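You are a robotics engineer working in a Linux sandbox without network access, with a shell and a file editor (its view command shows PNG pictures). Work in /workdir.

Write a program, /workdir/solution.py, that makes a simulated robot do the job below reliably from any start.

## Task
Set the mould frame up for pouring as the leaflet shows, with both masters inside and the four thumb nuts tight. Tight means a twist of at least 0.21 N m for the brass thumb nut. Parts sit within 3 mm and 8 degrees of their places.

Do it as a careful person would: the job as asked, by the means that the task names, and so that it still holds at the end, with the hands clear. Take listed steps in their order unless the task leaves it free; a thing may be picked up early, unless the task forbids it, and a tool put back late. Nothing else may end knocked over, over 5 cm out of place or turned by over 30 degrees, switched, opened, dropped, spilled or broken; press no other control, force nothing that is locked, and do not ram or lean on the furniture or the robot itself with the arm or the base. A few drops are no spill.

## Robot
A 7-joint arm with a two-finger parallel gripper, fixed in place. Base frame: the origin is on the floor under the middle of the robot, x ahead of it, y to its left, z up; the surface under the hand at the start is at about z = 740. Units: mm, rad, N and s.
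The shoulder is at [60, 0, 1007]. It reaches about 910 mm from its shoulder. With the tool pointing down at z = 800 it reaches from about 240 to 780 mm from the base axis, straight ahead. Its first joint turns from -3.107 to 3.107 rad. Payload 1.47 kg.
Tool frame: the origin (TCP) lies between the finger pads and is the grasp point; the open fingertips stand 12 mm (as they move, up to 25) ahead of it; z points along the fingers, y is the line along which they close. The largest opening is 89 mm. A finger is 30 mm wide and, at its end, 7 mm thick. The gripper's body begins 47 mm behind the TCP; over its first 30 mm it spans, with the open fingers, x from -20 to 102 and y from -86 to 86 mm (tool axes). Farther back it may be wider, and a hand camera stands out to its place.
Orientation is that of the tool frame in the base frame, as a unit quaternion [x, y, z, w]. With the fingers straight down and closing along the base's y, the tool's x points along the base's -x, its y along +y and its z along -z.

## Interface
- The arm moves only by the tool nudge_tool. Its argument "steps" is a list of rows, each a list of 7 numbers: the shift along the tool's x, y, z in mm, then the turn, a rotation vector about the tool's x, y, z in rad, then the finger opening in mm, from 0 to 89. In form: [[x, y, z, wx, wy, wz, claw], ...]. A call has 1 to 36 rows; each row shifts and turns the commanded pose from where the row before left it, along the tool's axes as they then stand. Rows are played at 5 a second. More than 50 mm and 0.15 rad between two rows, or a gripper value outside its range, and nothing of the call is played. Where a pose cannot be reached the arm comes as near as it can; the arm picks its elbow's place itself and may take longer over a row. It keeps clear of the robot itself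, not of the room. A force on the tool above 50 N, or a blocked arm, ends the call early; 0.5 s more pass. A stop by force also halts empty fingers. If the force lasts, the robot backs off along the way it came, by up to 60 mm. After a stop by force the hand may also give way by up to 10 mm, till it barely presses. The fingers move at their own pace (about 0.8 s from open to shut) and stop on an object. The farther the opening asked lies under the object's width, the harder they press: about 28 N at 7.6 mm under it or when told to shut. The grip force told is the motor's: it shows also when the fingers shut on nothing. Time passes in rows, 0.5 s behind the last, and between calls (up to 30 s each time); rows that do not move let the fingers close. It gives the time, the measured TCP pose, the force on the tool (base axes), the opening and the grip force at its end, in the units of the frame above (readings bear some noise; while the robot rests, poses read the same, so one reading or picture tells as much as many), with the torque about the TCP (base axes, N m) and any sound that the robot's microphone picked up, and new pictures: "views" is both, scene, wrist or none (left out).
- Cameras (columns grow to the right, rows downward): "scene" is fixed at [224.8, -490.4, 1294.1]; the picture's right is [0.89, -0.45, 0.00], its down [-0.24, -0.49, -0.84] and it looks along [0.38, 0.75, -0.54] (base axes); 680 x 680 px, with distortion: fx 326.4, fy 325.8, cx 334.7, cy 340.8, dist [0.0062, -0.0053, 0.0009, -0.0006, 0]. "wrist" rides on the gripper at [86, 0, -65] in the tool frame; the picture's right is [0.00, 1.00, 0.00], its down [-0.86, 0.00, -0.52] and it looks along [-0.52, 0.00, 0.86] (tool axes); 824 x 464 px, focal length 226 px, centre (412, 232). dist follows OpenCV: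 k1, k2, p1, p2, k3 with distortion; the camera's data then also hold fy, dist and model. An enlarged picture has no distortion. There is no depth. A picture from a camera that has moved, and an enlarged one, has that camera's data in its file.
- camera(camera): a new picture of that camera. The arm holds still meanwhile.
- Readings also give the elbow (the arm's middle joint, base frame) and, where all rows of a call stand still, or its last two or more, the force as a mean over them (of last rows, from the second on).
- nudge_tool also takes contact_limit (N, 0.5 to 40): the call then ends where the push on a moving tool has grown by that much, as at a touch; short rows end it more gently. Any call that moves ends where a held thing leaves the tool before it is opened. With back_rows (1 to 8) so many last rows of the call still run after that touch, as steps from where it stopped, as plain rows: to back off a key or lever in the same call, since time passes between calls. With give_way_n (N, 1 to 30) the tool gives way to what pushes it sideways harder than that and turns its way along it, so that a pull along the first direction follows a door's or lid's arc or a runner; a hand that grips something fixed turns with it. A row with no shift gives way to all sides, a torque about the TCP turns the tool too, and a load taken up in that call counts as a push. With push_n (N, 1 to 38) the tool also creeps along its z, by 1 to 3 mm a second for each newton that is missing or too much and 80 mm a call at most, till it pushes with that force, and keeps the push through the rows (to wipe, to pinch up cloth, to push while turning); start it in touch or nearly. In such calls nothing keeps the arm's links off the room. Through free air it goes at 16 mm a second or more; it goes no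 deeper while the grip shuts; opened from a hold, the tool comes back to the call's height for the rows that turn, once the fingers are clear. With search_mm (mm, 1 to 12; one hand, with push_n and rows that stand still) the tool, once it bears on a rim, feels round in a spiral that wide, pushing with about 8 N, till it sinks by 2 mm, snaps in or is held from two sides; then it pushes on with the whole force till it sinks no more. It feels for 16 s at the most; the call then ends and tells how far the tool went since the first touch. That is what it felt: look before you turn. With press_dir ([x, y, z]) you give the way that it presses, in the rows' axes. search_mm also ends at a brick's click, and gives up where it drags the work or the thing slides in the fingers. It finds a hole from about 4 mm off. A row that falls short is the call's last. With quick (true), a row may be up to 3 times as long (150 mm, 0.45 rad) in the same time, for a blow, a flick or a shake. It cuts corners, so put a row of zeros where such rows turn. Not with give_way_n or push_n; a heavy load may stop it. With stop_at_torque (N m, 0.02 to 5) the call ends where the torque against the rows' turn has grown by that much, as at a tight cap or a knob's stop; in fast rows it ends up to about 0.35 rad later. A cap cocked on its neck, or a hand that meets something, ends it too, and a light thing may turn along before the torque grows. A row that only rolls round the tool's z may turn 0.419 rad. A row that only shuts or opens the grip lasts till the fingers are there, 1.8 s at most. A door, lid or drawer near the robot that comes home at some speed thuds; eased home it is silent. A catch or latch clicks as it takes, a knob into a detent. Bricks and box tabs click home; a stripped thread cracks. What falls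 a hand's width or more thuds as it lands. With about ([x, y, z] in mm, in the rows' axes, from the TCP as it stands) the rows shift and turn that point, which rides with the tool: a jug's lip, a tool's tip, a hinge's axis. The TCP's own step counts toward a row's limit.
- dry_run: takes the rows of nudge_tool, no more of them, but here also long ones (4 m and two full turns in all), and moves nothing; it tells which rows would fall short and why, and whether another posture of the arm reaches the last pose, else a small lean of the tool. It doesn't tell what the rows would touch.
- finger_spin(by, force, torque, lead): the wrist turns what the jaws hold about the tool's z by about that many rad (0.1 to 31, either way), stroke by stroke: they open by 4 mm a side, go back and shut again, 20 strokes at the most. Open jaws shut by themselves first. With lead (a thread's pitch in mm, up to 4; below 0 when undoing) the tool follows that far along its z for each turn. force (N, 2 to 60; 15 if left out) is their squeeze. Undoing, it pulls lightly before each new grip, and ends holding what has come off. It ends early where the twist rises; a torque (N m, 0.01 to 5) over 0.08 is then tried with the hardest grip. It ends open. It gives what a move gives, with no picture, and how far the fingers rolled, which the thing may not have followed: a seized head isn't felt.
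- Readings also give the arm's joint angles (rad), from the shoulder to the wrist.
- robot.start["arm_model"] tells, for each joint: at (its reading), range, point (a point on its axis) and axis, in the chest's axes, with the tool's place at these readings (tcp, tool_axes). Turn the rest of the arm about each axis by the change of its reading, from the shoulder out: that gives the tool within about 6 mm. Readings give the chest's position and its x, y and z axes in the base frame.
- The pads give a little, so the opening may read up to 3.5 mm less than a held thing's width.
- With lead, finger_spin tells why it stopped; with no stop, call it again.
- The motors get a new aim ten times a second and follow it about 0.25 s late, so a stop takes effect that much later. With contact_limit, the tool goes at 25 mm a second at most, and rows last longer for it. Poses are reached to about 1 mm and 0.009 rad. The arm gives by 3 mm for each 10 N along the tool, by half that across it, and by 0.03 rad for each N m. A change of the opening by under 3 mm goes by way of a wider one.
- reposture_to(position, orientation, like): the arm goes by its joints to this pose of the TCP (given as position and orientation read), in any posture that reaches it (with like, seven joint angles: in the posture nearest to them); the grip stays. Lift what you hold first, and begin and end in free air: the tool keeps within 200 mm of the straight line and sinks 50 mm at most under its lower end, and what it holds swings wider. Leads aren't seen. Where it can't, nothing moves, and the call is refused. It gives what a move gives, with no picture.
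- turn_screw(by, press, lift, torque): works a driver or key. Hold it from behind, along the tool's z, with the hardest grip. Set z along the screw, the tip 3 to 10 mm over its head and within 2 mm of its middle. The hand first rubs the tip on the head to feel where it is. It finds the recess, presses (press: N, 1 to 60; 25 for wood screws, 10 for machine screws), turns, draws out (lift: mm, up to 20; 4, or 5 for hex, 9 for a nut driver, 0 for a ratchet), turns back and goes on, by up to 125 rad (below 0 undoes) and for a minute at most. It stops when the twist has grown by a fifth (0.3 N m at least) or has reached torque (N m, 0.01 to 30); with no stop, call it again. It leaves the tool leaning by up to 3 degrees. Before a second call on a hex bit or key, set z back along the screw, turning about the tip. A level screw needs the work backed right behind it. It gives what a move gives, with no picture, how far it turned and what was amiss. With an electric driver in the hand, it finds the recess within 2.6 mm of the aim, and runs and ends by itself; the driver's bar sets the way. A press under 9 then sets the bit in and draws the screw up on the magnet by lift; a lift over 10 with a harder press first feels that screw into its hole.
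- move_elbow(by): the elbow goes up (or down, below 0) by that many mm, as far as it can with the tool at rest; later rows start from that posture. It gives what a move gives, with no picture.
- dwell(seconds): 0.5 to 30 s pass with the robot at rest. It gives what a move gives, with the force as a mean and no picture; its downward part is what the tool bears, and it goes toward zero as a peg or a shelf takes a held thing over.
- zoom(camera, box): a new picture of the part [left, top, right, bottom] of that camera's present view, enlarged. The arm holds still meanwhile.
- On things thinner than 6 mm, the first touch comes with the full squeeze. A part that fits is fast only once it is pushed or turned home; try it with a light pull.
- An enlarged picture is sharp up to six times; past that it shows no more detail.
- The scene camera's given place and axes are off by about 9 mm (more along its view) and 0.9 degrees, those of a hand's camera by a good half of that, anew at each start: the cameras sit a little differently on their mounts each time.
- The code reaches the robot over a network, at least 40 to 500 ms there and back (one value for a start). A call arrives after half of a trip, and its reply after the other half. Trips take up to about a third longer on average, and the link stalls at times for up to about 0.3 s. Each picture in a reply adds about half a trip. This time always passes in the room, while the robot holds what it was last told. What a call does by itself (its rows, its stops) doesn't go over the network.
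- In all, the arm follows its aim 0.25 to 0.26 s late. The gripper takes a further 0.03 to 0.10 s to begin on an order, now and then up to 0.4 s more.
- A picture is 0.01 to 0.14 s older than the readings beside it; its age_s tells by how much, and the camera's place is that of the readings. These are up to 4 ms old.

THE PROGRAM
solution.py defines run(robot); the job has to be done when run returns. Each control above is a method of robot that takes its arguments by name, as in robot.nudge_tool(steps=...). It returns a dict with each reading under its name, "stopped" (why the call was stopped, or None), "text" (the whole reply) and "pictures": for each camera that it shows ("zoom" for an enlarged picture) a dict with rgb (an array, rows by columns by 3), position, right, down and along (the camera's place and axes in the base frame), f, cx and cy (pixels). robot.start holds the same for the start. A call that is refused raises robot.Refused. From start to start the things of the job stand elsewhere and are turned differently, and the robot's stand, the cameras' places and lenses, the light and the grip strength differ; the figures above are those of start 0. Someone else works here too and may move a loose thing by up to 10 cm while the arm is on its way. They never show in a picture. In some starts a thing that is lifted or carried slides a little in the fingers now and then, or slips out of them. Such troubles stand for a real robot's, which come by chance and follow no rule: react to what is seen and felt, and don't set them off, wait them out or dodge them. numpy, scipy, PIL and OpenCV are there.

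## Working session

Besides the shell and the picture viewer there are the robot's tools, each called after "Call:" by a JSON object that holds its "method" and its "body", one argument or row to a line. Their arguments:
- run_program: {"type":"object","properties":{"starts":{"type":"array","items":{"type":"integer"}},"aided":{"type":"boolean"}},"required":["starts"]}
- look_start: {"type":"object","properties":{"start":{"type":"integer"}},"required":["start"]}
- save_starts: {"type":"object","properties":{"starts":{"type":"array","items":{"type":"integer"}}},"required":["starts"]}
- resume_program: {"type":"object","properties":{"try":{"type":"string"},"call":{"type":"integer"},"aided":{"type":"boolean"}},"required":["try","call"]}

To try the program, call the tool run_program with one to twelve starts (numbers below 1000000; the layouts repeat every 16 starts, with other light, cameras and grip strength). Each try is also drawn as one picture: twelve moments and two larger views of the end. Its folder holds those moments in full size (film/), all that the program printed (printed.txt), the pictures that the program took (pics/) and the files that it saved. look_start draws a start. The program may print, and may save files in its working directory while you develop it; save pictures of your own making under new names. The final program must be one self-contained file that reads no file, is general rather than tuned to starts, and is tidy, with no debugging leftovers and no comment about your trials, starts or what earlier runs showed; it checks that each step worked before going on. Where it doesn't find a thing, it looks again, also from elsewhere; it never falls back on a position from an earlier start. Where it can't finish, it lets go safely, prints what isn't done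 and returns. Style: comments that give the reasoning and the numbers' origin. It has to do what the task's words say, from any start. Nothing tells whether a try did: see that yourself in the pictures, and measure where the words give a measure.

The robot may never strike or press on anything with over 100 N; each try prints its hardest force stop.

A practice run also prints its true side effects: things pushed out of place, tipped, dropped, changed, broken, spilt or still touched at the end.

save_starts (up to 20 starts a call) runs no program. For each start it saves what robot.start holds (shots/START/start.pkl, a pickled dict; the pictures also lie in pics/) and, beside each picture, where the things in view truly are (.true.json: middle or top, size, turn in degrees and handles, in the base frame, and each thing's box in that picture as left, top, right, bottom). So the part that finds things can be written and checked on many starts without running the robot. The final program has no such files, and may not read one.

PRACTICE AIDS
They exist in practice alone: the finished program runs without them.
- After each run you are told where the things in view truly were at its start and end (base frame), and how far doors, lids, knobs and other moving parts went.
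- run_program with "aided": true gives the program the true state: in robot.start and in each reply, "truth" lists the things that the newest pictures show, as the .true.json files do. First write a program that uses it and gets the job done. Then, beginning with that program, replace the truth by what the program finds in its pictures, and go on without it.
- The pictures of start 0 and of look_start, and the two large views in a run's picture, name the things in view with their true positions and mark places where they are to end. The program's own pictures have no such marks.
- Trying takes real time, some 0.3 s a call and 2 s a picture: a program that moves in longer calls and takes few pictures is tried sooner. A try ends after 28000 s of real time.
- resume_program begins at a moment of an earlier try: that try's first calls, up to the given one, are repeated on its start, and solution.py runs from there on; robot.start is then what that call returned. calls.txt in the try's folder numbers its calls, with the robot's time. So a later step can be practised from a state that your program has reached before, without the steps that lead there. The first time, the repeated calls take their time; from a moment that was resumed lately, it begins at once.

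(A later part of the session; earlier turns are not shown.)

```bash
cd /workdir && cat dev/src/g_plan.py
```

```text
# ---------------------------------------------------------------------------------------------------------------------
# Planning grips and ways that keep clear of everything
# ---------------------------------------------------------------------------------------------------------------------

CRUISE = TABLE + ROD_TOP + 24  # nothing but the leaflet is higher than a nut on the tip of a rod
LAST_DROPS = np.array([6.5, 12, 6.5])  # by stance: how high over the table a part may be let go, if the pads are lower
# Points of a pad that may take a part: how far off its middle line, how far from its tip, and a cost.
PAD_POINTS = [(0, 12, 0), (0, 4.5, 0.2), (-10, 4.5, 0.3), (10, 4.5, 0.3), (-12, 3.5, 0.6), (12, 3.5, 0.6),
              (0, 2, 1), (-13.5, 1.5, 1.5), (13.5, 1.5, 1.5)]

Grip = collections.namedtuple("Grip", "pose tool width opening")  # the poses are the part's and the tool's


class Hand:
    """The room that the hand takes up at some opening, with the thing it holds if any."""

    def __init__(self, opening, load=None):
        boxes = gripper_boxes(opening)
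        if load:
            boxes.append((Pose(load.middle, load.pose.R), load.kind.solid.size / 2))
        self.axes = np.float32([frame.R for frame, _ in boxes]).transpose(2, 0, 1).copy()
        self.middles = np.float32([frame.p @ frame.R for frame, _ in boxes]).T[..., None].copy()
        self.halves = np.float32([half for _, half in boxes]).T[..., None].copy()
        self.corners = np.concatenate([frame(box(*half)) for frame, half in boxes])

    def distances(self, points):
        beyond = abs(self.axes @ np.float32(points.T) - self.middles) - self.halves  # by axis, box and point
        return np.sqrt((np.maximum(beyond, 0) ** 2).sum(0).min(0))

    def raised(self, tool, height=CRUISE):
        """The tool lifted till all of the hand is above this height."""
        return tool.shifted(Z * max(0, height - tool(self.corners)[:, 2].min()))


class Obstacles:
    """The things to keep clear of, as points on their surfaces."""

    def __init__(self, things, leaflet):
        self.things, self.leaflet = things, leaflet
        self.points = [np.asfortranarray(thing.skin) for thing in things]
        self.middles = np.array([thing.middle for thing in things])
        self.radii = np.array([norm(thing.kind.solid.size) / 2 for thing in things])

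    def gaps(self, hand, tool, most=25.0):
        """How near the hand or the forearm comes to the table, to the room's wall and to each thing close by."""
        corners, back = tool(hand.corners), tool.inv()
        gaps = [corners[:, 2].min() - TABLE, ROOM_WALL - self.leaflet.inv()(corners)[:, 0].max()]
        low, high = corners.min(0) - most, corners.max(0) + most
        for i in np.nonzero(hand.distances(back(self.middles)) < self.radii + most)[0]:
            points = self.points[i][((self.points[i] > low) & (self.points[i] < high)).all(1)]
            gaps.append(hand.distances(back(points)).min(initial=most))
        if wrist_point(tool)[2] < TABLE + 250:  # a slanting hand brings the forearm, 110 mm thick, down among things
            wrist = wrist_point(tool, 2)
            points, along = np.concatenate(self.points) - wrist, unit(SHOULDER - wrist)
            gaps.append(norm(points - np.clip(points @ along, 0, 250)[:, None] * along).min() - 55)
        return np.minimum(gaps, most)

    def way_out(self, hand, tool):
        """The stops from this pose up above everything: along the pads, aside from under the leaflet's board, up."""
        top, low, side = hand.raised(tool), withdrawn(tool, 35), np.sign(self.leaflet.inv()(tool.p)[1])
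        if top.p[2] < low.p[2]:
            return [top]
        stand = Obstacles([Thing(LEAFLET, self.leaflet)], self.leaflet)
        in_front = self.leaflet.inv()(low(hand.corners))[:, 0].max() < 0
        for aside in (0, 10, 20, 30):
            out = low.shifted(self.leaflet.R @ (-aside, side * aside, 0))
            if in_front or all(stand.gaps(hand, pose)[2:].min(initial=25) > 5
                               for pose in way_between(out, hand.raised(out), 15)):
                break
        return [low, out, hand.raised(out)] if norm((out.p - tool.p)[:2]) > 1.5 else [top]

    def best_of(self, choices, hand, margin=0.8, surcharge=lambda tool: 0):
        """Of (tool pose, cost) pairs, the pose that the hand can best come down to, or None; and its whole cost.

        surcharge gives a further cost that is too slow to work out for all of them.
        """
        best, least = None, np.inf
        for tool, cost in sorted(choices, key=lambda choice: choice[1]):
            if cost < least and in_reach(tool):
                gaps, roll, back = self.gaps(hand, tool), roll_used(tool), bent_back(tool)
                cost += 0.01 * roll + max(0, roll - 2.5) + max(0, norm(wrist_point(tool) - SHOULDER) - 638) / 12
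                cost += 0.3 * back + (1 / np.maximum(gaps[1:], 0.1) - 1 / 25).sum()
                if (cost < least and gaps.min() > margin
                        and all(in_reach(stop) and bent_back(stop) == back for stop in self.way_out(hand, tool))
                        and all(self.gaps(hand, withdrawn(tool, up)).min() > margin for up in (10, 22, 35))):
                    best, least = min((best, least), (tool, cost + surcharge(tool)), key=lambda choice: choice[1])
        return best, least

    def grip_for(self, part, surcharge):
        """The best grip on the part, or None; the fingers open less widely for it where there is little room.

        surcharge gives a further cost for the tool's pose and the part's.
        """
        best, least = None, np.inf
        for slanting, pose in itertools.product((False, True), part.alike_poses()):
            for width, choices in grips_on(part.kind, pose, slanting).items() if least > slanting else ():
                for spare, extra in ((14, 0), (7, 1), (4, 2.5)):
                    tool, cost = self.best_of([(tool, cost + extra) for tool, cost in choices if cost + extra < least],
                                              Hand(width + spare), 0.8, lambda tool: surcharge(tool, pose))
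                    if cost < least:
                        best, least = Grip(pose, tool, width, width + spare), cost
        return best

    def shifts_for(self, part, on_table):
        """Ways to slide the part: how far into the open each takes it, the spot that leads, and the part's motion.

        A wall that is led by one end swings about the other. A round part soon rolls out from under a finger.
        """
        kind, skin = part.kind, part.skin
        points = np.concatenate(self.points)
        others = cKDTree(points[points[:, 2] > skin[:, 2].min() + 3, :2])
        deepest = min(gap_under(skin, self.things), 0) - 1.5
        for x, way in itertools.product({0, kind.corner, -kind.corner}, np.arange(24) * 15 * DEG):
            spot, moves, shifts = part.middle + x * part.pose.R[:, 0], [Pose()], []
            swing = np.sign(x) * np.cross(part.pose.R[:, 0], level(way))[2] / (kind.radius + abs(x))
            for length in range(5, 150 if kind.period else 26, 5):
                moves = moves + [Pose().turned(Z * np.arctan(swing * length), spot).shifted(length * level(way))]
                there = moves[-1](skin[::3])
                if gap_under(there, self.things) < deepest or not on_table(moves[-1](part.middle)):
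                    break
                room = np.minimum(others.query(there[:, :2])[0] / 16, 1)
                shifts.append((room.min() + 2 * room.mean() - length / 500 - abs(x) / 500, spot, moves))
            yield from sorted(shifts, key=lambda shift: shift[0])[-1:]

    def shove_for(self, part, on_table):
        """The way for shut fingertips that slide the part into the open, or None; and whether they are on top of it.

        Pushing from behind is the surer way, as a part follows a finger on top of it only by friction.
        """
        hand = Hand(SHUT)
        shoves = [(merit - 0.6 * on_top, on_top, spot, moves) for merit, spot, moves in self.shifts_for(part, on_table)
                  for on_top in (False, True) if on_top or part.kind.period and len(moves) > 4]
        for _, on_top, spot, moves in sorted(shoves, key=lambda shove: -shove[0])[:24]:
            ahead = unit(moves[1](spot) - spot)
            moves = moves if on_top else [Pose(5 * k * ahead) for k in range(len(moves) + 2)]

            def blocked(start):
                clear = all(in_reach(move @ start) and self.gaps(hand, move @ start).min() > 1 for move in moves[::-3])
                return 0 if clear else np.inf

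            tool, _ = self.best_of(tips_on_top(part, spot) if on_top else tips_behind(part, ahead), hand, 1, blocked)
            if tool:
                return [move @ tool for move in moves], on_top
        return None, False

    def route(self, hand, start, goal):
        """A way between two raised poses: straight, or else higher or nearer to the robot, round the leaflet."""
        wanted = min(12, self.gaps(hand, start).min() - 1, self.gaps(hand, goal).min() - 1)
        ways = []
        for back, up in ((0, 0), (0, 50), (70, 30), (140, 30), (70, 120), (160, 120), (70, 200)):
            shift = Z * up - self.leaflet.R[:, 0] * back
            stops = [start, *[pose.shifted(shift) for pose in (start, goal) if up and in_reach(pose.shifted(shift))], goal]
            legs = list(zip(stops, stops[1:]))
            fine = [pose for a, b in legs for pose in way_between(a, b, 15)]
            gap = min(self.gaps(hand, pose).min() for pose in fine)
            ways.append((gap, [pose for a, b in legs for pose in way_between(a, b)]))
            if gap > wanted:
                break
        gap, way = max(ways, key=lambda pair: pair[0])
        if gap < min(wanted, 3):
            raise Trouble("there is no clear way for the hand")
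        return way


def shut_tips(first_yaw=0.0):
    """Tool poses with the shut fingertips at the origin, and a cost for each."""
    return [(Pose(R=tool_axes(first_yaw + yaw, tilt)) @ Pose(-Z * tip_reach(SHUT)), 2 * tilt)
            for yaw, tilt in itertools.product(np.arange(24) * 15 * DEG, (0, 0.3, 0.6))]


def tips_on_top(part, spot):
    hand, skin = Hand(SHUT), part.skin
    for (tips, cost), aside in itertools.product(shut_tips(), (0, -10, 10, -15, 15)):
        tool = tips.shifted(spot + 90 * Z + aside * tips.R[:, 0])
        for _ in range(5):  # down onto the part
            tool = tool.shifted(-Z * hand.distances(tool.inv()(skin)).min())
        yield tool, cost + abs(aside) / 20


def tips_behind(part, ahead):
    hand, skin = Hand(SHUT), part.skin
    for aside in np.array([0, -0.25, 0.25, -0.5, 0.5]) * min(part.kind.radius, 44):
        line = skin[abs((skin - part.middle) @ np.cross(Z, ahead) - aside) < 5]
        for (tips, cost), depth in itertools.product(shut_tips(heading(ahead)), (15, 5) if len(line) else ()):
            tool = hand.raised(tips.shifted(line[np.argmin(line @ ahead)] - 20 * ahead - depth * Z), TABLE + 1.5)
            if hand.distances(tool.inv()(skin[::3])).min() > 1:
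                yield tool, cost + abs(tips.R[:, 0] @ ahead) + abs(aside) / 15 + 5 / depth


def straight_grips(kind):
    """The tool's pose in the part's frame, the width between the pads and a cost, for grips from straight above."""
    frame = upright(Z * (kind.tips + tip_reach(kind.width)), kind.across)
    return [(frame @ Pose(X * x, tool_axes(0)), kind.width, 0.05 * abs(x)) for x in (0, -6, 6)]


@functools.cache
def slanting_grips(kind):
    """The same for grips that reach farther, or pick up what has fallen over: by its sides, or else by its ends.

    They take the part with the middle of the pads or, where that would bring them too low, with a corner of them.
    Each further regrip that one makes necessary adds to its cost.
    """
    tilts = np.unique(np.outer((-DEG, DEG), (0, 12, 20, 28, 36, 45, 54, 62, 68, 80, 90, 105, 112, 118, 126, 144, 180)))
    handles = [(upright((x, 0, kind.waist), kind.across), kind.width, tilts) for x in {0, kind.corner, -kind.corner}]
    handles += [(Pose((kind.corner, 0, kind.height / 2), np.column_stack([side * Y, side * Z, X])), kind.height,
                 tilts if kind.period else [0]) for side in (1, -1)]
    grips = []
    for handle, width, tilts in handles:
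        hand = Hand(width + 4)
        for tilt, (x, depth, cost) in itertools.product(tilts, PAD_POINTS):
            grip = handle @ Pose(R=tool_axes(0, tilt)) @ Pose((x, 0, depth - tip_reach(width)))
            if hand.distances(grip.inv()(kind.skin[::2])).min() > 0:
                ups = np.array([stance[np.argmin(stance @ grip.R[:, 2])] for stance in kind.stances])
                slants = np.arccos(np.clip(-ups @ grip.R[:, 2], -1, 1))
                room = (grip(hand.corners) @ ups.T).min(0) - (kind.solid.corners @ ups.T).min(0)
                for regrips in np.nonzero((room > 1 - LAST_DROPS[:len(ups)]) & (slants < 69 * DEG))[0][:1]:
                    cost += 1 + 2 * slants[regrips] + 4 * regrips + (width != kind.width) + 0.5 * bool(handle.p[0])
                    grips.append((grip, width, cost))
    return grips


def grips_on(kind, pose, slanting):
    """For each width between the pads, the tool poses that hold a part with this pose, and their costs."""
    frames = [pose @ upright((0, 0, 0), yaw) for yaw in kind.turns((3 if slanting else 10) * DEG)]
    hands = {width: Hand(width + 4) for width in (kind.width, kind.height)}
    choices = {width: [] for width in hands}
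    for grip, width, cost in slanting_grips(kind) if slanting else straight_grips(kind):
        for tool in (frame @ grip for frame in frames if frame.R[2] @ grip.R[:, 2] < -0.35):
            least = max(0, TABLE + 1 - tool(hands[width].corners)[:, 2].min())
            awkward = abs(tool.R[2, 1]) + max(0, -tool.R[2, 0])  # pads that lean, or the camera under the hand
            choices[width] += [(tool.shifted(Z * lift), cost + 0.4 * lift + awkward)
                               for lift in (least, least + 2.5) if lift < (min(3.6, kind.girth / 3) if slanting else 5.5)]
    return choices
```

```bash
cd /workdir && cat dev/src/h_bench.py
```

```text
# ---------------------------------------------------------------------------------------------------------------------
# Getting to know the bench
# ---------------------------------------------------------------------------------------------------------------------

LOOSE_KINDS = (KEY, TOADSTOOL, POST, FUNNEL, NUT, BLOCK, ACORN)  # those with the most telling colours first
SMALL_PARTS = [kind for kind in LOOSE_KINDS if kind is not BLOCK]
STANDS = (RACK, CRADLE)


class Bench:
    """What stands where on the table, kept up to date by looking; and moving about above it."""

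    def __init__(self, arm):
        self.arm, self.eye = arm, Eye(arm)
        self.base = self.leaflet = None
        self.loose = []  # parts not yet fitted, and their stands
        self.fitted = []  # parts in the mould
        self.stood = []  # where on the table things have been found standing
        self.load = None  # the part in the fingers, its pose being in the tool frame
        self.last = None  # the pose in which the part that was handled last was last known
        self.failed_grips = []  # tool poses that did not get hold of a part

    def things(self, but=None):
        return [thing for thing in (self.base, self.leaflet, *self.loose, *self.fitted) if thing is not but]

    def obstacles(self, but=None):
        return Obstacles(self.things(but), self.leaflet.pose)

    def hiders(self, view, near, but=None):
        """The solids, with their poses, that might stand between the camera and this point."""
        things = self.things(but)
        if self.load and self.load is not but:
            things.append(Thing(self.load.kind, view.hand @ self.load.pose))
        return [(thing.kind.solid, thing.pose) for thing in things
                if norm((thing.middle - near)[:2]) < thing.kind.radius + 130]

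    def go(self, way, **options):
        if self.arm.play(way, **options):
            raise Trouble("the arm was stopped on its way: " + self.arm.reply["stopped"])

    def rise(self):
        """Goes up to where the hand and what it holds are above everything."""
        stops = [self.arm.tool, *self.obstacles().way_out(Hand(self.arm.width, self.load), self.arm.tool)]
        legs = [(a, b) for a, b in zip(stops, stops[1:]) if norm(b.p - a.p) > 3]
        self.go([drawn_in(pose) for a, b in legs for pose in way_between(a, b, 25)])

    def travel(self, goal, opening=None):
        """Rises, and goes on to this pose, which has to be as high."""
        arm = self.arm
        self.rise()
        if arm.wound_up() or (arm.angles[5] < 0) != bent_back(goal):
            self.relax_arm(bent_back(goal))
        arm.lift_elbow()
        arm.claw = opening or arm.claw
        self.go(self.obstacles().route(Hand(max(arm.width, arm.claw), self.load), arm.tool, goal))
        if bent_back(goal):  # the forearm is about to come down among things
            arm.lift_elbow()

    def come_over(self, tool, opening):
        """Travels to where the empty hand can go straight down to this pose."""
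        *lower, top = self.obstacles().way_out(Hand(opening), tool)
        self.travel(top, opening)
        for stop in reversed(lower):
            self.go(way_between(self.arm.tool, stop, 5), contact_limit=4)

    def parked(self, back):
        """A pose above the height of the leaflet's top edge, so far out that the upper arm stands upright."""
        tool = self.arm.tool
        return rolled_and_swung(SHOULDER + level(bearing(tool.p)) * 470 + Z * 40, 0 if back else roll_and_swing(tool)[0],
                                -Y * 68 * DEG * back)

    def park(self):
        arm, goal = self.arm, self.parked(self.arm.angles[5] < 0)
        self.go(self.obstacles().route(Hand(arm.width, self.load), arm.tool, goal) if self.leaflet
                else way_between(arm.tool, goal))

    def relax_arm(self, back=False):
        """Takes up a plain posture, with the wrist bent forward or back.

        Rows can't take the wrist from one to the other without swinging it round. And each time the upper arm passes
        the vertical, joints 1 and 3 may wind toward their stops; where it stands upright, they can be wound back.
        """
        arm = self.arm
        DBG('   relax', back, arm.angles)
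        with contextlib.suppress(Trouble):  # an arm that is wound up may not get all the way
            self.park()
        with contextlib.suppress(Trouble):  # if it is refused, the arm can still try as it is
            for bent in dict.fromkeys((arm.angles[5] < 0, back)):
                goal, (shoulder, elbow, wrist) = self.parked(bent), (-0.35, 2.86, -0.55) if bent else (0, 1.84, 1.33)
                arm.reposture(goal, np.array([bearing(goal.p), shoulder, 0, elbow, 0, wrist, -roll_and_swing(goal)[0]]))
        DBG('   relaxed', arm.angles.round(1), arm.reply['stopped'])
        if self.load:
            self.check_hold()

    def find_base(self):
        """Looks out over the table from close to the robot till the base is seen; returns that view."""
        arm = self.arm
        arm.unwind(-2.5, 2.5)  # near its stops, the roll's sign can't be told from the tool's pose
        side, ahead = np.sign(roll_and_swing(arm.tool)[0]), bearing(arm.tool.p)
        for out, swing in ((320, 0), (400, 0), (340, 0.5), (340, -0.5), (340, 1.0), (340, -1.0)):
            way = level(ahead + swing)
            arm.move(Pose(SHOULDER + way * out + Z * 70, tool_axes(ahead + swing + side * 2.8)))
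            view = self.eye.look()
            fit = spot_base(view, np.r_[(SHOULDER + way * (out + 100))[:2], TABLE], 400, 12)
            if fit.quality > 0.55 and fit.seen > 0.6:
                self.base = Thing(BASE, upright(np.r_[fit.pose.p[:2], TABLE]))
                return view
        raise Trouble("the mould frame is nowhere to be seen")

    def study_base(self, first_view):
        """Calibrates the camera on the base from all sides, and finds the leaflet behind it.

        The hand stays right over the base meanwhile, where the job itself needs free room.
        """
        arm, eye = self.arm, self.eye
        side, fits, wides = np.sign(roll_and_swing(arm.tool)[0]), [], [first_view]
        self.relax_arm()  # it starts with its elbow out to one side
        for roll, tilt, distance, aside in ((2.7, 0, 300, 0), (2.7, 0, 200, 60), (1.57, -0.3, 210, 0), (1.0, 0.3, 190, -50),
                                            (0, 0.45, 220, 0), (-1.57, 0.5, 200, 0), (-1.2, 0, 200, -50),
                                            (-2.7, 0, 200, -60), (-2.7, -0.15, 290, 0)):
            floor = self.base.pose.p + Z * FLOOR_TOP
            goal = eye.aimed(floor, bearing(floor) + side * roll, tilt, distance, 0.08)
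            if arm.wound_up():
                self.relax_arm()
            with contextlib.suppress(Trouble):  # a view from a little short of the goal serves as well
                arm.move(Hand(arm.width).raised(goal.shifted(goal.R[:, 1] * aside * side), CRUISE + 10))
            arm.lift_elbow()
            if abs(roll) > 2:
                wides.append(eye.look())
            fit = spot_base(eye.look(floor + box(77, 77, 0)), self.base.pose.p, 25, 3 if fits else 12)
            if fit.quality < 0.65 or fits and norm((fit.pose.p - floor)[:2]) > 12:
                fit = spot_base(eye.look(), self.base.pose.p, 130, 12)
                if fit.quality > 0.55 and norm((fit.pose.p - floor)[:2]) > 12:  # someone has moved it
                    self.base.pose, fits = upright(np.r_[fit.pose.p[:2], TABLE]), []
                continue
            fits.append(fit)
            self.base.pose, scatter = calibrate(eye, fits)
        leaflet = spot_leaflet(wides) if len(fits) > 5 and scatter < 2 else None
        if leaflet:
            self.leaflet = Thing(LEAFLET, leaflet)
            eye.gains = eye.gains * 200 / paper_colour(wides, leaflet)
        return bool(leaflet)

    def look_from(self, depth, side, yaw, opening=None):
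        """A wide view from high over this spot of the table (in the leaflet's frame), as far as the arm reaches."""
        out = self.leaflet.pose((depth, side, 0)) - SHOULDER
        p = np.r_[SHOULDER[:2] + unit(out[:2]) * np.clip(norm(out[:2]), 280, 630), TABLE + 225]
        roll = np.clip(wrap(self.leaflet.pose.yaw + yaw - bearing(p)), -2.7, 2.7)
        goal, hand, obstacles = Pose(p, tool_axes(bearing(p) + roll)), Hand(WIDE_OPEN, self.load), self.obstacles()
        for _ in range(8):
            if obstacles.gaps(hand, goal).min() < 20:
                goal = goal.shifted(-20 * self.leaflet.pose.R[:, 0])
        self.travel(goal, opening)
        return self.eye.look()

    def look_down_on(self, point, height, half, aside=(0, 0, 0)):
        """An enlarged view of a square round the point, from this high and this far aside, or as near as may be."""
        hand, roll, out = Hand(self.arm.width, self.load), roll_and_swing(self.arm.tool)[0], bearing(point)
        choices = []
        for yaw, back in itertools.product(np.arange(-2.5, 2.6, 0.25), (0, 40, 80, 120, 180)):
            shift = aside - level(out) * back
            # A tilt of 0.25 puts what is right under the camera midway between the fingers and the picture's edge.
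            R = tool_axes(out + yaw, 0.25 - np.arctan2(shift @ level(out + yaw), height))
            choices.append((hand.raised(Pose(point + shift + Z * height - R @ self.eye.mount.p, R)),
                            0.05 * abs(yaw - roll) + back / 50))
        goal, _ = self.obstacles().best_of(choices, hand, 8)
        if goal is None:
            raise Trouble("the camera can't be brought over a spot")
        self.travel(goal)
        return self.eye.look(point + box(half, half, 0))

    def holds(self):
        """Whether the part that was taken is still between the fingers; the pads give by up to 3.5 mm."""
        return bool(self.load) and self.arm.width > self.load.width - 3.5

    def check_hold(self):
        if not self.holds():
            raise Trouble(f"the {self.load.kind.name} has left the fingers")

    def refit(self, thing, spread, view=None, but=None):
        view = view or self.eye.look(thing.surroundings)
        return Fit(thing.kind, [view], thing.pose, spread, hiders=self.hiders(view, thing.middle, but or thing))

    def check_base(self, view=None):
        """Follows the mould, which stands loose, by its floor or, once that is on, its top plate; returns the view."""
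        mark = next((thing for thing in self.fitted if thing.kind is PLATE), self.base)
        kind, spread = (FLOOR, (2, 2, 0, 0, 0, 0.02)) if mark is self.base else (PLATE, (2, 2, 2, 0.015, 0.015, 0.02))
        view = view or self.eye.look(Thing(kind, mark.pose).surroundings)
        fit = Fit(kind, [view], mark.pose, spread, hiders=self.hiders(view, mark.middle, mark))
        DBG('   base', (fit.pose.p - mark.pose.p).round(2), round(wrap(fit.pose.yaw - mark.pose.yaw) * 1e3), round(fit.quality, 2), round(fit.seen, 2))
        lost = fit.seen > 0.08 and fit.quality < 0.45
        if lost:
            wide = self.look_from(-140, self.leaflet.pose.inv()(mark.middle)[1], np.copysign(2.7, roll_and_swing(self.arm.tool)[0]))
            fit = spot_base(wide, mark.pose.p, 130) if mark is self.base else spot_plate([wide], mark.pose.p)
            DBG('   base lost', (fit.pose.p - mark.pose.p).round(2), round(fit.quality, 2), round(fit.seen, 2))
        if fit.seen > 0.2 and fit.quality > 0.35:
            twist, shift = wrap(fit.pose.yaw - mark.pose.yaw, np.pi), (fit.pose.p - mark.pose.p) * (1, 1, 0)
            pivot = mark.pose.p
            for thing in (self.base, *self.fitted):
                thing.pose = thing.pose.turned(Z * twist, pivot).shifted(shift)
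        if lost:
            raise Trouble("the mould frame is not where it was")
        return view

    def check_rack(self):
        """Follows the rack, which is light and easily pushed."""
        for rack in [thing for thing in self.loose if thing.kind is RACK]:
            view = self.look_down_on(rack.middle, 230, 160)
            fit = max((self.refit(guess, (2, 2, 0, 0, 0, 0.02), view, rack)
                       for guess in [rack] + spot_rack(view, rack.pose.p, 110)[:1]), key=lambda fit: fit.quality)
            DBG('   rack', (fit.pose.p - rack.pose.p).round(1), round(wrap(fit.pose.yaw - rack.pose.yaw, np.pi), 3), round(fit.quality, 2), round(fit.seen, 2))
            if fit.quality > RACK.good:
                rack.pose = fit.pose

    def inland(self, points):
        """How far points are within the ground on which things have stood; the table's edge may be 20 mm beyond it."""
        back = self.leaflet.pose.inv()
        stood, (depth, side, _) = back(self.stood), back(points).T
        return np.min([depth - stood[:, 0].min(), side - stood[:, 1].min() + 20, stood[:, 1].max() - side + 20], axis=0)

    def free_spots(self, radius):
        """Spots within easy reach, with room round them and far from the table's edge, each with a cost."""
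        spots = self.leaflet.pose([(depth, side, 0) for depth in range(-310, -20, 20) for side in range(-440, 441, 20)])
        spots = spots[self.inland(spots) > 5]
        room = cKDTree(np.concatenate(self.obstacles().points)[:, :2]).query(spots[:, :2])[0] - radius
        reach = norm((spots - SHOULDER)[:, :2])
        costs = 60 / np.clip(room, 1, 70) + abs(reach - 480) / 400 + np.maximum(100 - self.inland(spots), 0) / 50
        return [(spots[i], costs[i]) for i in np.argsort(costs)[:90] if room[i] > 12 and reach[i] < 660]

    def rests_on_stands(self, part, R):
        """The free places made for a part that is to have these axes but for a turn: pose, stand and cost of each."""
        kind, rests = part.kind, []
        places = {RACK: [(0, slot, RACK_FLOOR) for slot in RACK_SLOTS if kind in WALLS],
                  CRADLE: [Z * CRADLE.height] * (kind is PLATE)}
        for stand in self.loose:
            for place, yaw in itertools.product(places.get(stand.kind, ()), (-np.pi / 2, np.pi / 2)):
                pose = kind.resting(stand.pose(place), turn(Z * (stand.pose.yaw + yaw - heading(R[:, 1]))) @ R)
                if gap_under(pose(kind.skin), [thing for thing in self.things(part) if thing is not stand]) > 3:
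                    rests.append((pose, stand, -9))
        return rests

    def grip_for(self, part):
        obstacles, hand = self.obstacles(part), Hand(min(part.kind.height + 6, WIDE_OPEN))

        def dead_end(hold):
            """A cost if a wall that is held like this, by its edges, can't be stood on its end in the rack."""
            if part.kind not in WALLS or abs(hold.R[1, 2]) < 0.7:
                return 0
            rests = self.rests_on_stands(part, toppled(tool_axes(0) @ hold.R, part.kind.stances[1]))
            return 5 * (not obstacles.best_of([(pose @ hold.inv(), 0) for pose, _, _ in rests], hand, 2)[0])

        def tried(tool):
            """A cost if a grip much like this one has failed, which may have been bad luck once, but not twice."""
            failures = sum(norm(tool.p - other.p) < 8 and abs(tool.R[:, 1] @ other.R[:, 1]) > 0.95
                           and tool.R[:, 2] @ other.R[:, 2] > 0.97 for other in self.failed_grips)
            return 0.9 * failures if failures < 2 else np.inf

        return obstacles.grip_for(part, lambda tool, pose: dead_end(tool.inv() @ pose) + tried(tool))

    def rest_for_load(self, clear_of=None):
        """The pose in which to set down what is held, in the best stance that its grip allows, and its stand if any."""
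        load, kind, obstacles = self.load, self.load.kind, self.obstacles()
        hand, spots = Hand(load.width + 6), self.free_spots(kind.radius)

        def dead_end(tool):
            """A cost if the part would lie where it lay, or where no slanting hand gets at it to raise it further."""
            pose = tool @ load.pose
            tops = [top for top in kind.stances[rank - 1] @ pose.R.T if abs(top[2]) < 0.5]
            lanes = [(hand.raised(Pose(pose(kind.solid.middle) + 20 * top, tool_axes(heading(-top), 60 * DEG)),
                                  TABLE + 3), 0) for top in tops[::len(tops) // 12 + 1]]
            return 5 * (rank > 0 and (norm(pose.p - self.last.p) < 50 or not obstacles.best_of(lanes, hand, 2.5)[0]))

        for rank, stance in enumerate(kind.stances):
            R = toppled(tool_axes(0) @ load.pose.R, stance)
            rests = [(kind.resting(spot, turn(Z * (bearing(spot) + yaw)) @ R), None, cost)
                     for (spot, cost), yaw in itertools.product(spots, np.arange(16) * np.pi / 8)
                     if not (kind in WALLS and rank == 1)]  # on its end, a wall topples unless it is in the rack
            choices = {}
            for pose, stand, cost in rests + self.rests_on_stands(load, R) * (rank < 2):
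                tool = hand.raised(pose @ load.pose.inv(), TABLE + 1)
                if (tool(load.pose.p)[2] < pose.p[2] + LAST_DROPS[rank] + 4
                        and not (clear_of and norm((pose.p - clear_of.middle)[:2]) < kind.radius + 90)):
                    choices[tool] = pose, stand, cost
            tool, _ = obstacles.best_of([(tool, rest[2]) for tool, rest in choices.items()], hand, 0.5, dead_end)
            if tool:
                return choices[tool][:2]
        raise Trouble(f"there is no room to set the {kind.name} down")

    def lacking(self):
        """The kinds of which fewer are known than the job has."""
        known = [thing.kind for thing in self.loose + self.fitted]
        return [kind for kind in (PLATE, *WALLS, *LOOSE_KINDS) if known.count(kind) < kind.count]

    def survey(self):
        """Finds all that is not in the mould yet; what is missed is looked for again from other sides."""
        untouched = not self.stood
        self.arm.grip(max(self.arm.claw, self.arm.width) + 4)
        self.rise()
        views = []
        for stations in ([(-100, 330, -2.7), (-140, 170, -2.9), (-140, 0, -2.7), (-140, -170, 2.9), (-100, -340, 2.7)],
                         [(30, -400, -1.6), (-230, -300, 0), (-220, 0, 0), (-230, 300, 0), (30, 380, 1.6)]):
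            if roll_and_swing(self.arm.tool)[0] * stations[0][1] < 0:
                stations.reverse()
            views += [self.look_from(*station, WIDE_OPEN) for station in stations]
            self.take_stock(views, untouched)
            DBG('survey lacks', [k.name for k in self.lacking()], len(self.loose))
            if self.lacking() in ([], [BLOCK]):
                return
        for kind in self.lacking():
            if kind is not BLOCK:
                self.find_fallen(kind, views)

    def take_stock(self, views, untouched):
        """Finds the things that stand on the table. Once the work has begun, one in a new place may have fallen over."""
        self.loose = [thing for thing in self.loose if thing.kind in STANDS or self.still_there(thing, views)]
        for kind in (PLATE, RACK, *LOOSE_KINDS):
            for spot in likely_spots(kind, kind.marks, views, self.leaflet)[:14] if self.wants(kind) else []:
                near = nearest_views(views, spot + Z * kind.height / 2, self.leaflet.pose)
                taken = any(thing.covers(spot) for thing in self.things()
                            if kind in LOOSE_KINDS or thing.kind not in STANDS)
                # A single view can't tell a post from the robot's own black stand, beyond the table's edge.
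                if self.wants(kind) and len(near) > (kind is POST) and not taken:
                    with contextlib.suppress(Trouble):  # a false lead may lie where the camera can't go
                        found = self.find_rack(spot) if kind is RACK else self.find_standing(kind, spot, near, untouched)
                        renewed = [thing.kind for thing in found if thing.kind in STANDS]
                        self.loose = [thing for thing in self.loose if thing.kind not in renewed] + found
                        self.stood += [thing.pose.p for thing in found if untouched]

    def wants(self, kind):
        if kind is RACK:  # it is found by its walls
            return any(wall in self.lacking() for wall in WALLS) and not any(t.kind in WALLS for t in self.loose)
        return kind in self.lacking()

    def still_there(self, thing, views):
        """Whether the thing shows its colour where it was last seen, to the nearest views."""
        shares = [thing.kind.likeness(view.colours(view.project(thing.pose(thing.kind.core)[None]))).mean()
                  for view in nearest_views(views, thing.middle, self.leaflet.pose, 3)]
        if shares and np.mean(shares) < 0.4: DBG('     there', thing.kind.name, np.round(shares, 2))
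        return not shares or np.mean(shares) > 0.3

    def find_standing(self, kind, spot, near, untouched):
        hiders = self.hiders(near[0], spot)
        fit = spot_plate(near, spot, hiders) if kind is PLATE else fit_standing(kind, near, spot, 2.5, hiders)
        if fit.quality < kind.good:
            return []
        if not untouched and kind is not BLOCK:
            return self.examine(kind, fit.pose.p)
        on_cradle = kind is PLATE and fit.pose.p[2] > TABLE + 8
        return [Thing(kind, fit.pose)] + [Thing(CRADLE, fit.pose.shifted(-Z * CRADLE.height))] * int(on_cradle)

    def find_rack(self, near):
        """The rack and its walls, from a look that is repeated till it is from right above them."""
        for _ in range(3):
            found = spot_rack(self.look_down_on(near + Z * 40, 220, 95), near, 60)
            if not found or norm(found[0].pose.p - near) < 20:
                break
            near = found[0].pose.p
        return found

    def find_fallen(self, kind, views):
        """Looks for a dropped part wherever there is more of its colour than is accounted for, and where it was last."""
        known = [thing for thing in self.things() if thing.kind.likeness is kind.likeness]
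        last_place = (self.last or self.base.pose).p
        spots = [likely_spots(kind, [ground + kind.girth / 2], views, self.leaflet, known, 40)[:4] + Z * ground
                 for ground in (0, FLOOR_TOP, PLATE_TOP - 25, PLATE_TOP)]
        leads = sorted(np.concatenate(spots), key=lambda spot: -self.promise(kind, spot, views, last_place))[:6]
        leads.insert(2, last_place)
        for i, spot in enumerate(leads):
            if kind in self.lacking() and all(norm((spot - other)[:2]) > 30 for other in leads[:i]):
                with contextlib.suppress(Trouble):  # a false lead may lie where the camera can't go
                    self.loose += self.examine(kind, spot)

    def promise(self, kind, spot, views, last_place):
        """How well the nearest views agree on the part's colour just over this spot; a part seldom rolls far."""
        point = spot + Z * kind.girth / 2
        likes = [kind.mark_likeness(view.colours(view.project(point[None, None]), 1.5)).item()
                 for view in nearest_views(views, point, self.leaflet.pose, 5)]
        DBG('     lead', spot.round(), np.round(likes, 1), round(norm((spot - last_place)[:2])))
        return sum(likes) / (len(likes) + 1) - norm((spot - last_place)[:2]) / 800

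    def examine(self, kind, near, but=None):
        """Looks from four sides at a place where a part may lie any way up; returns a list of the part, or of none."""
        spot, half = np.r_[near[:2], TABLE], norm(kind.solid.size) / 2 + 40
        things = [t for t in self.things(but) if norm((t.middle - spot)[:2]) < t.kind.radius + half + 70]
        ground = max([thing.top - 45 for thing in things if thing.kind is not LEAFLET and thing.covers(spot)] + [TABLE])
        point, board = np.r_[spot[:2], ground + 20], self.leaflet.pose
        # Beside the leaflet, all the views have to be from the side where its board is not in the way.
        depth, side, _ = board.inv()(spot)
        away = board.yaw + np.sign(side) * np.pi / 2
        asides = ([30 * level(away)] + [110 * level(away + way) for way in (1, 0, -1)] if depth > 0 and abs(side) < 300
                  else [0 * X] + [100 * level(bearing(spot) + way) for way in (1.2, np.pi, -1.2)])
        views = [self.look_down_on(point, 130 + half / 2, half, aside) for aside in asides]
        EXAMINED(self, kind, views, spot, half, things)
        fit = fit_fallen(kind, views, spot, half, things, self.last)
        return [Thing(kind, fit.pose, stray=True)] if fit else []
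```

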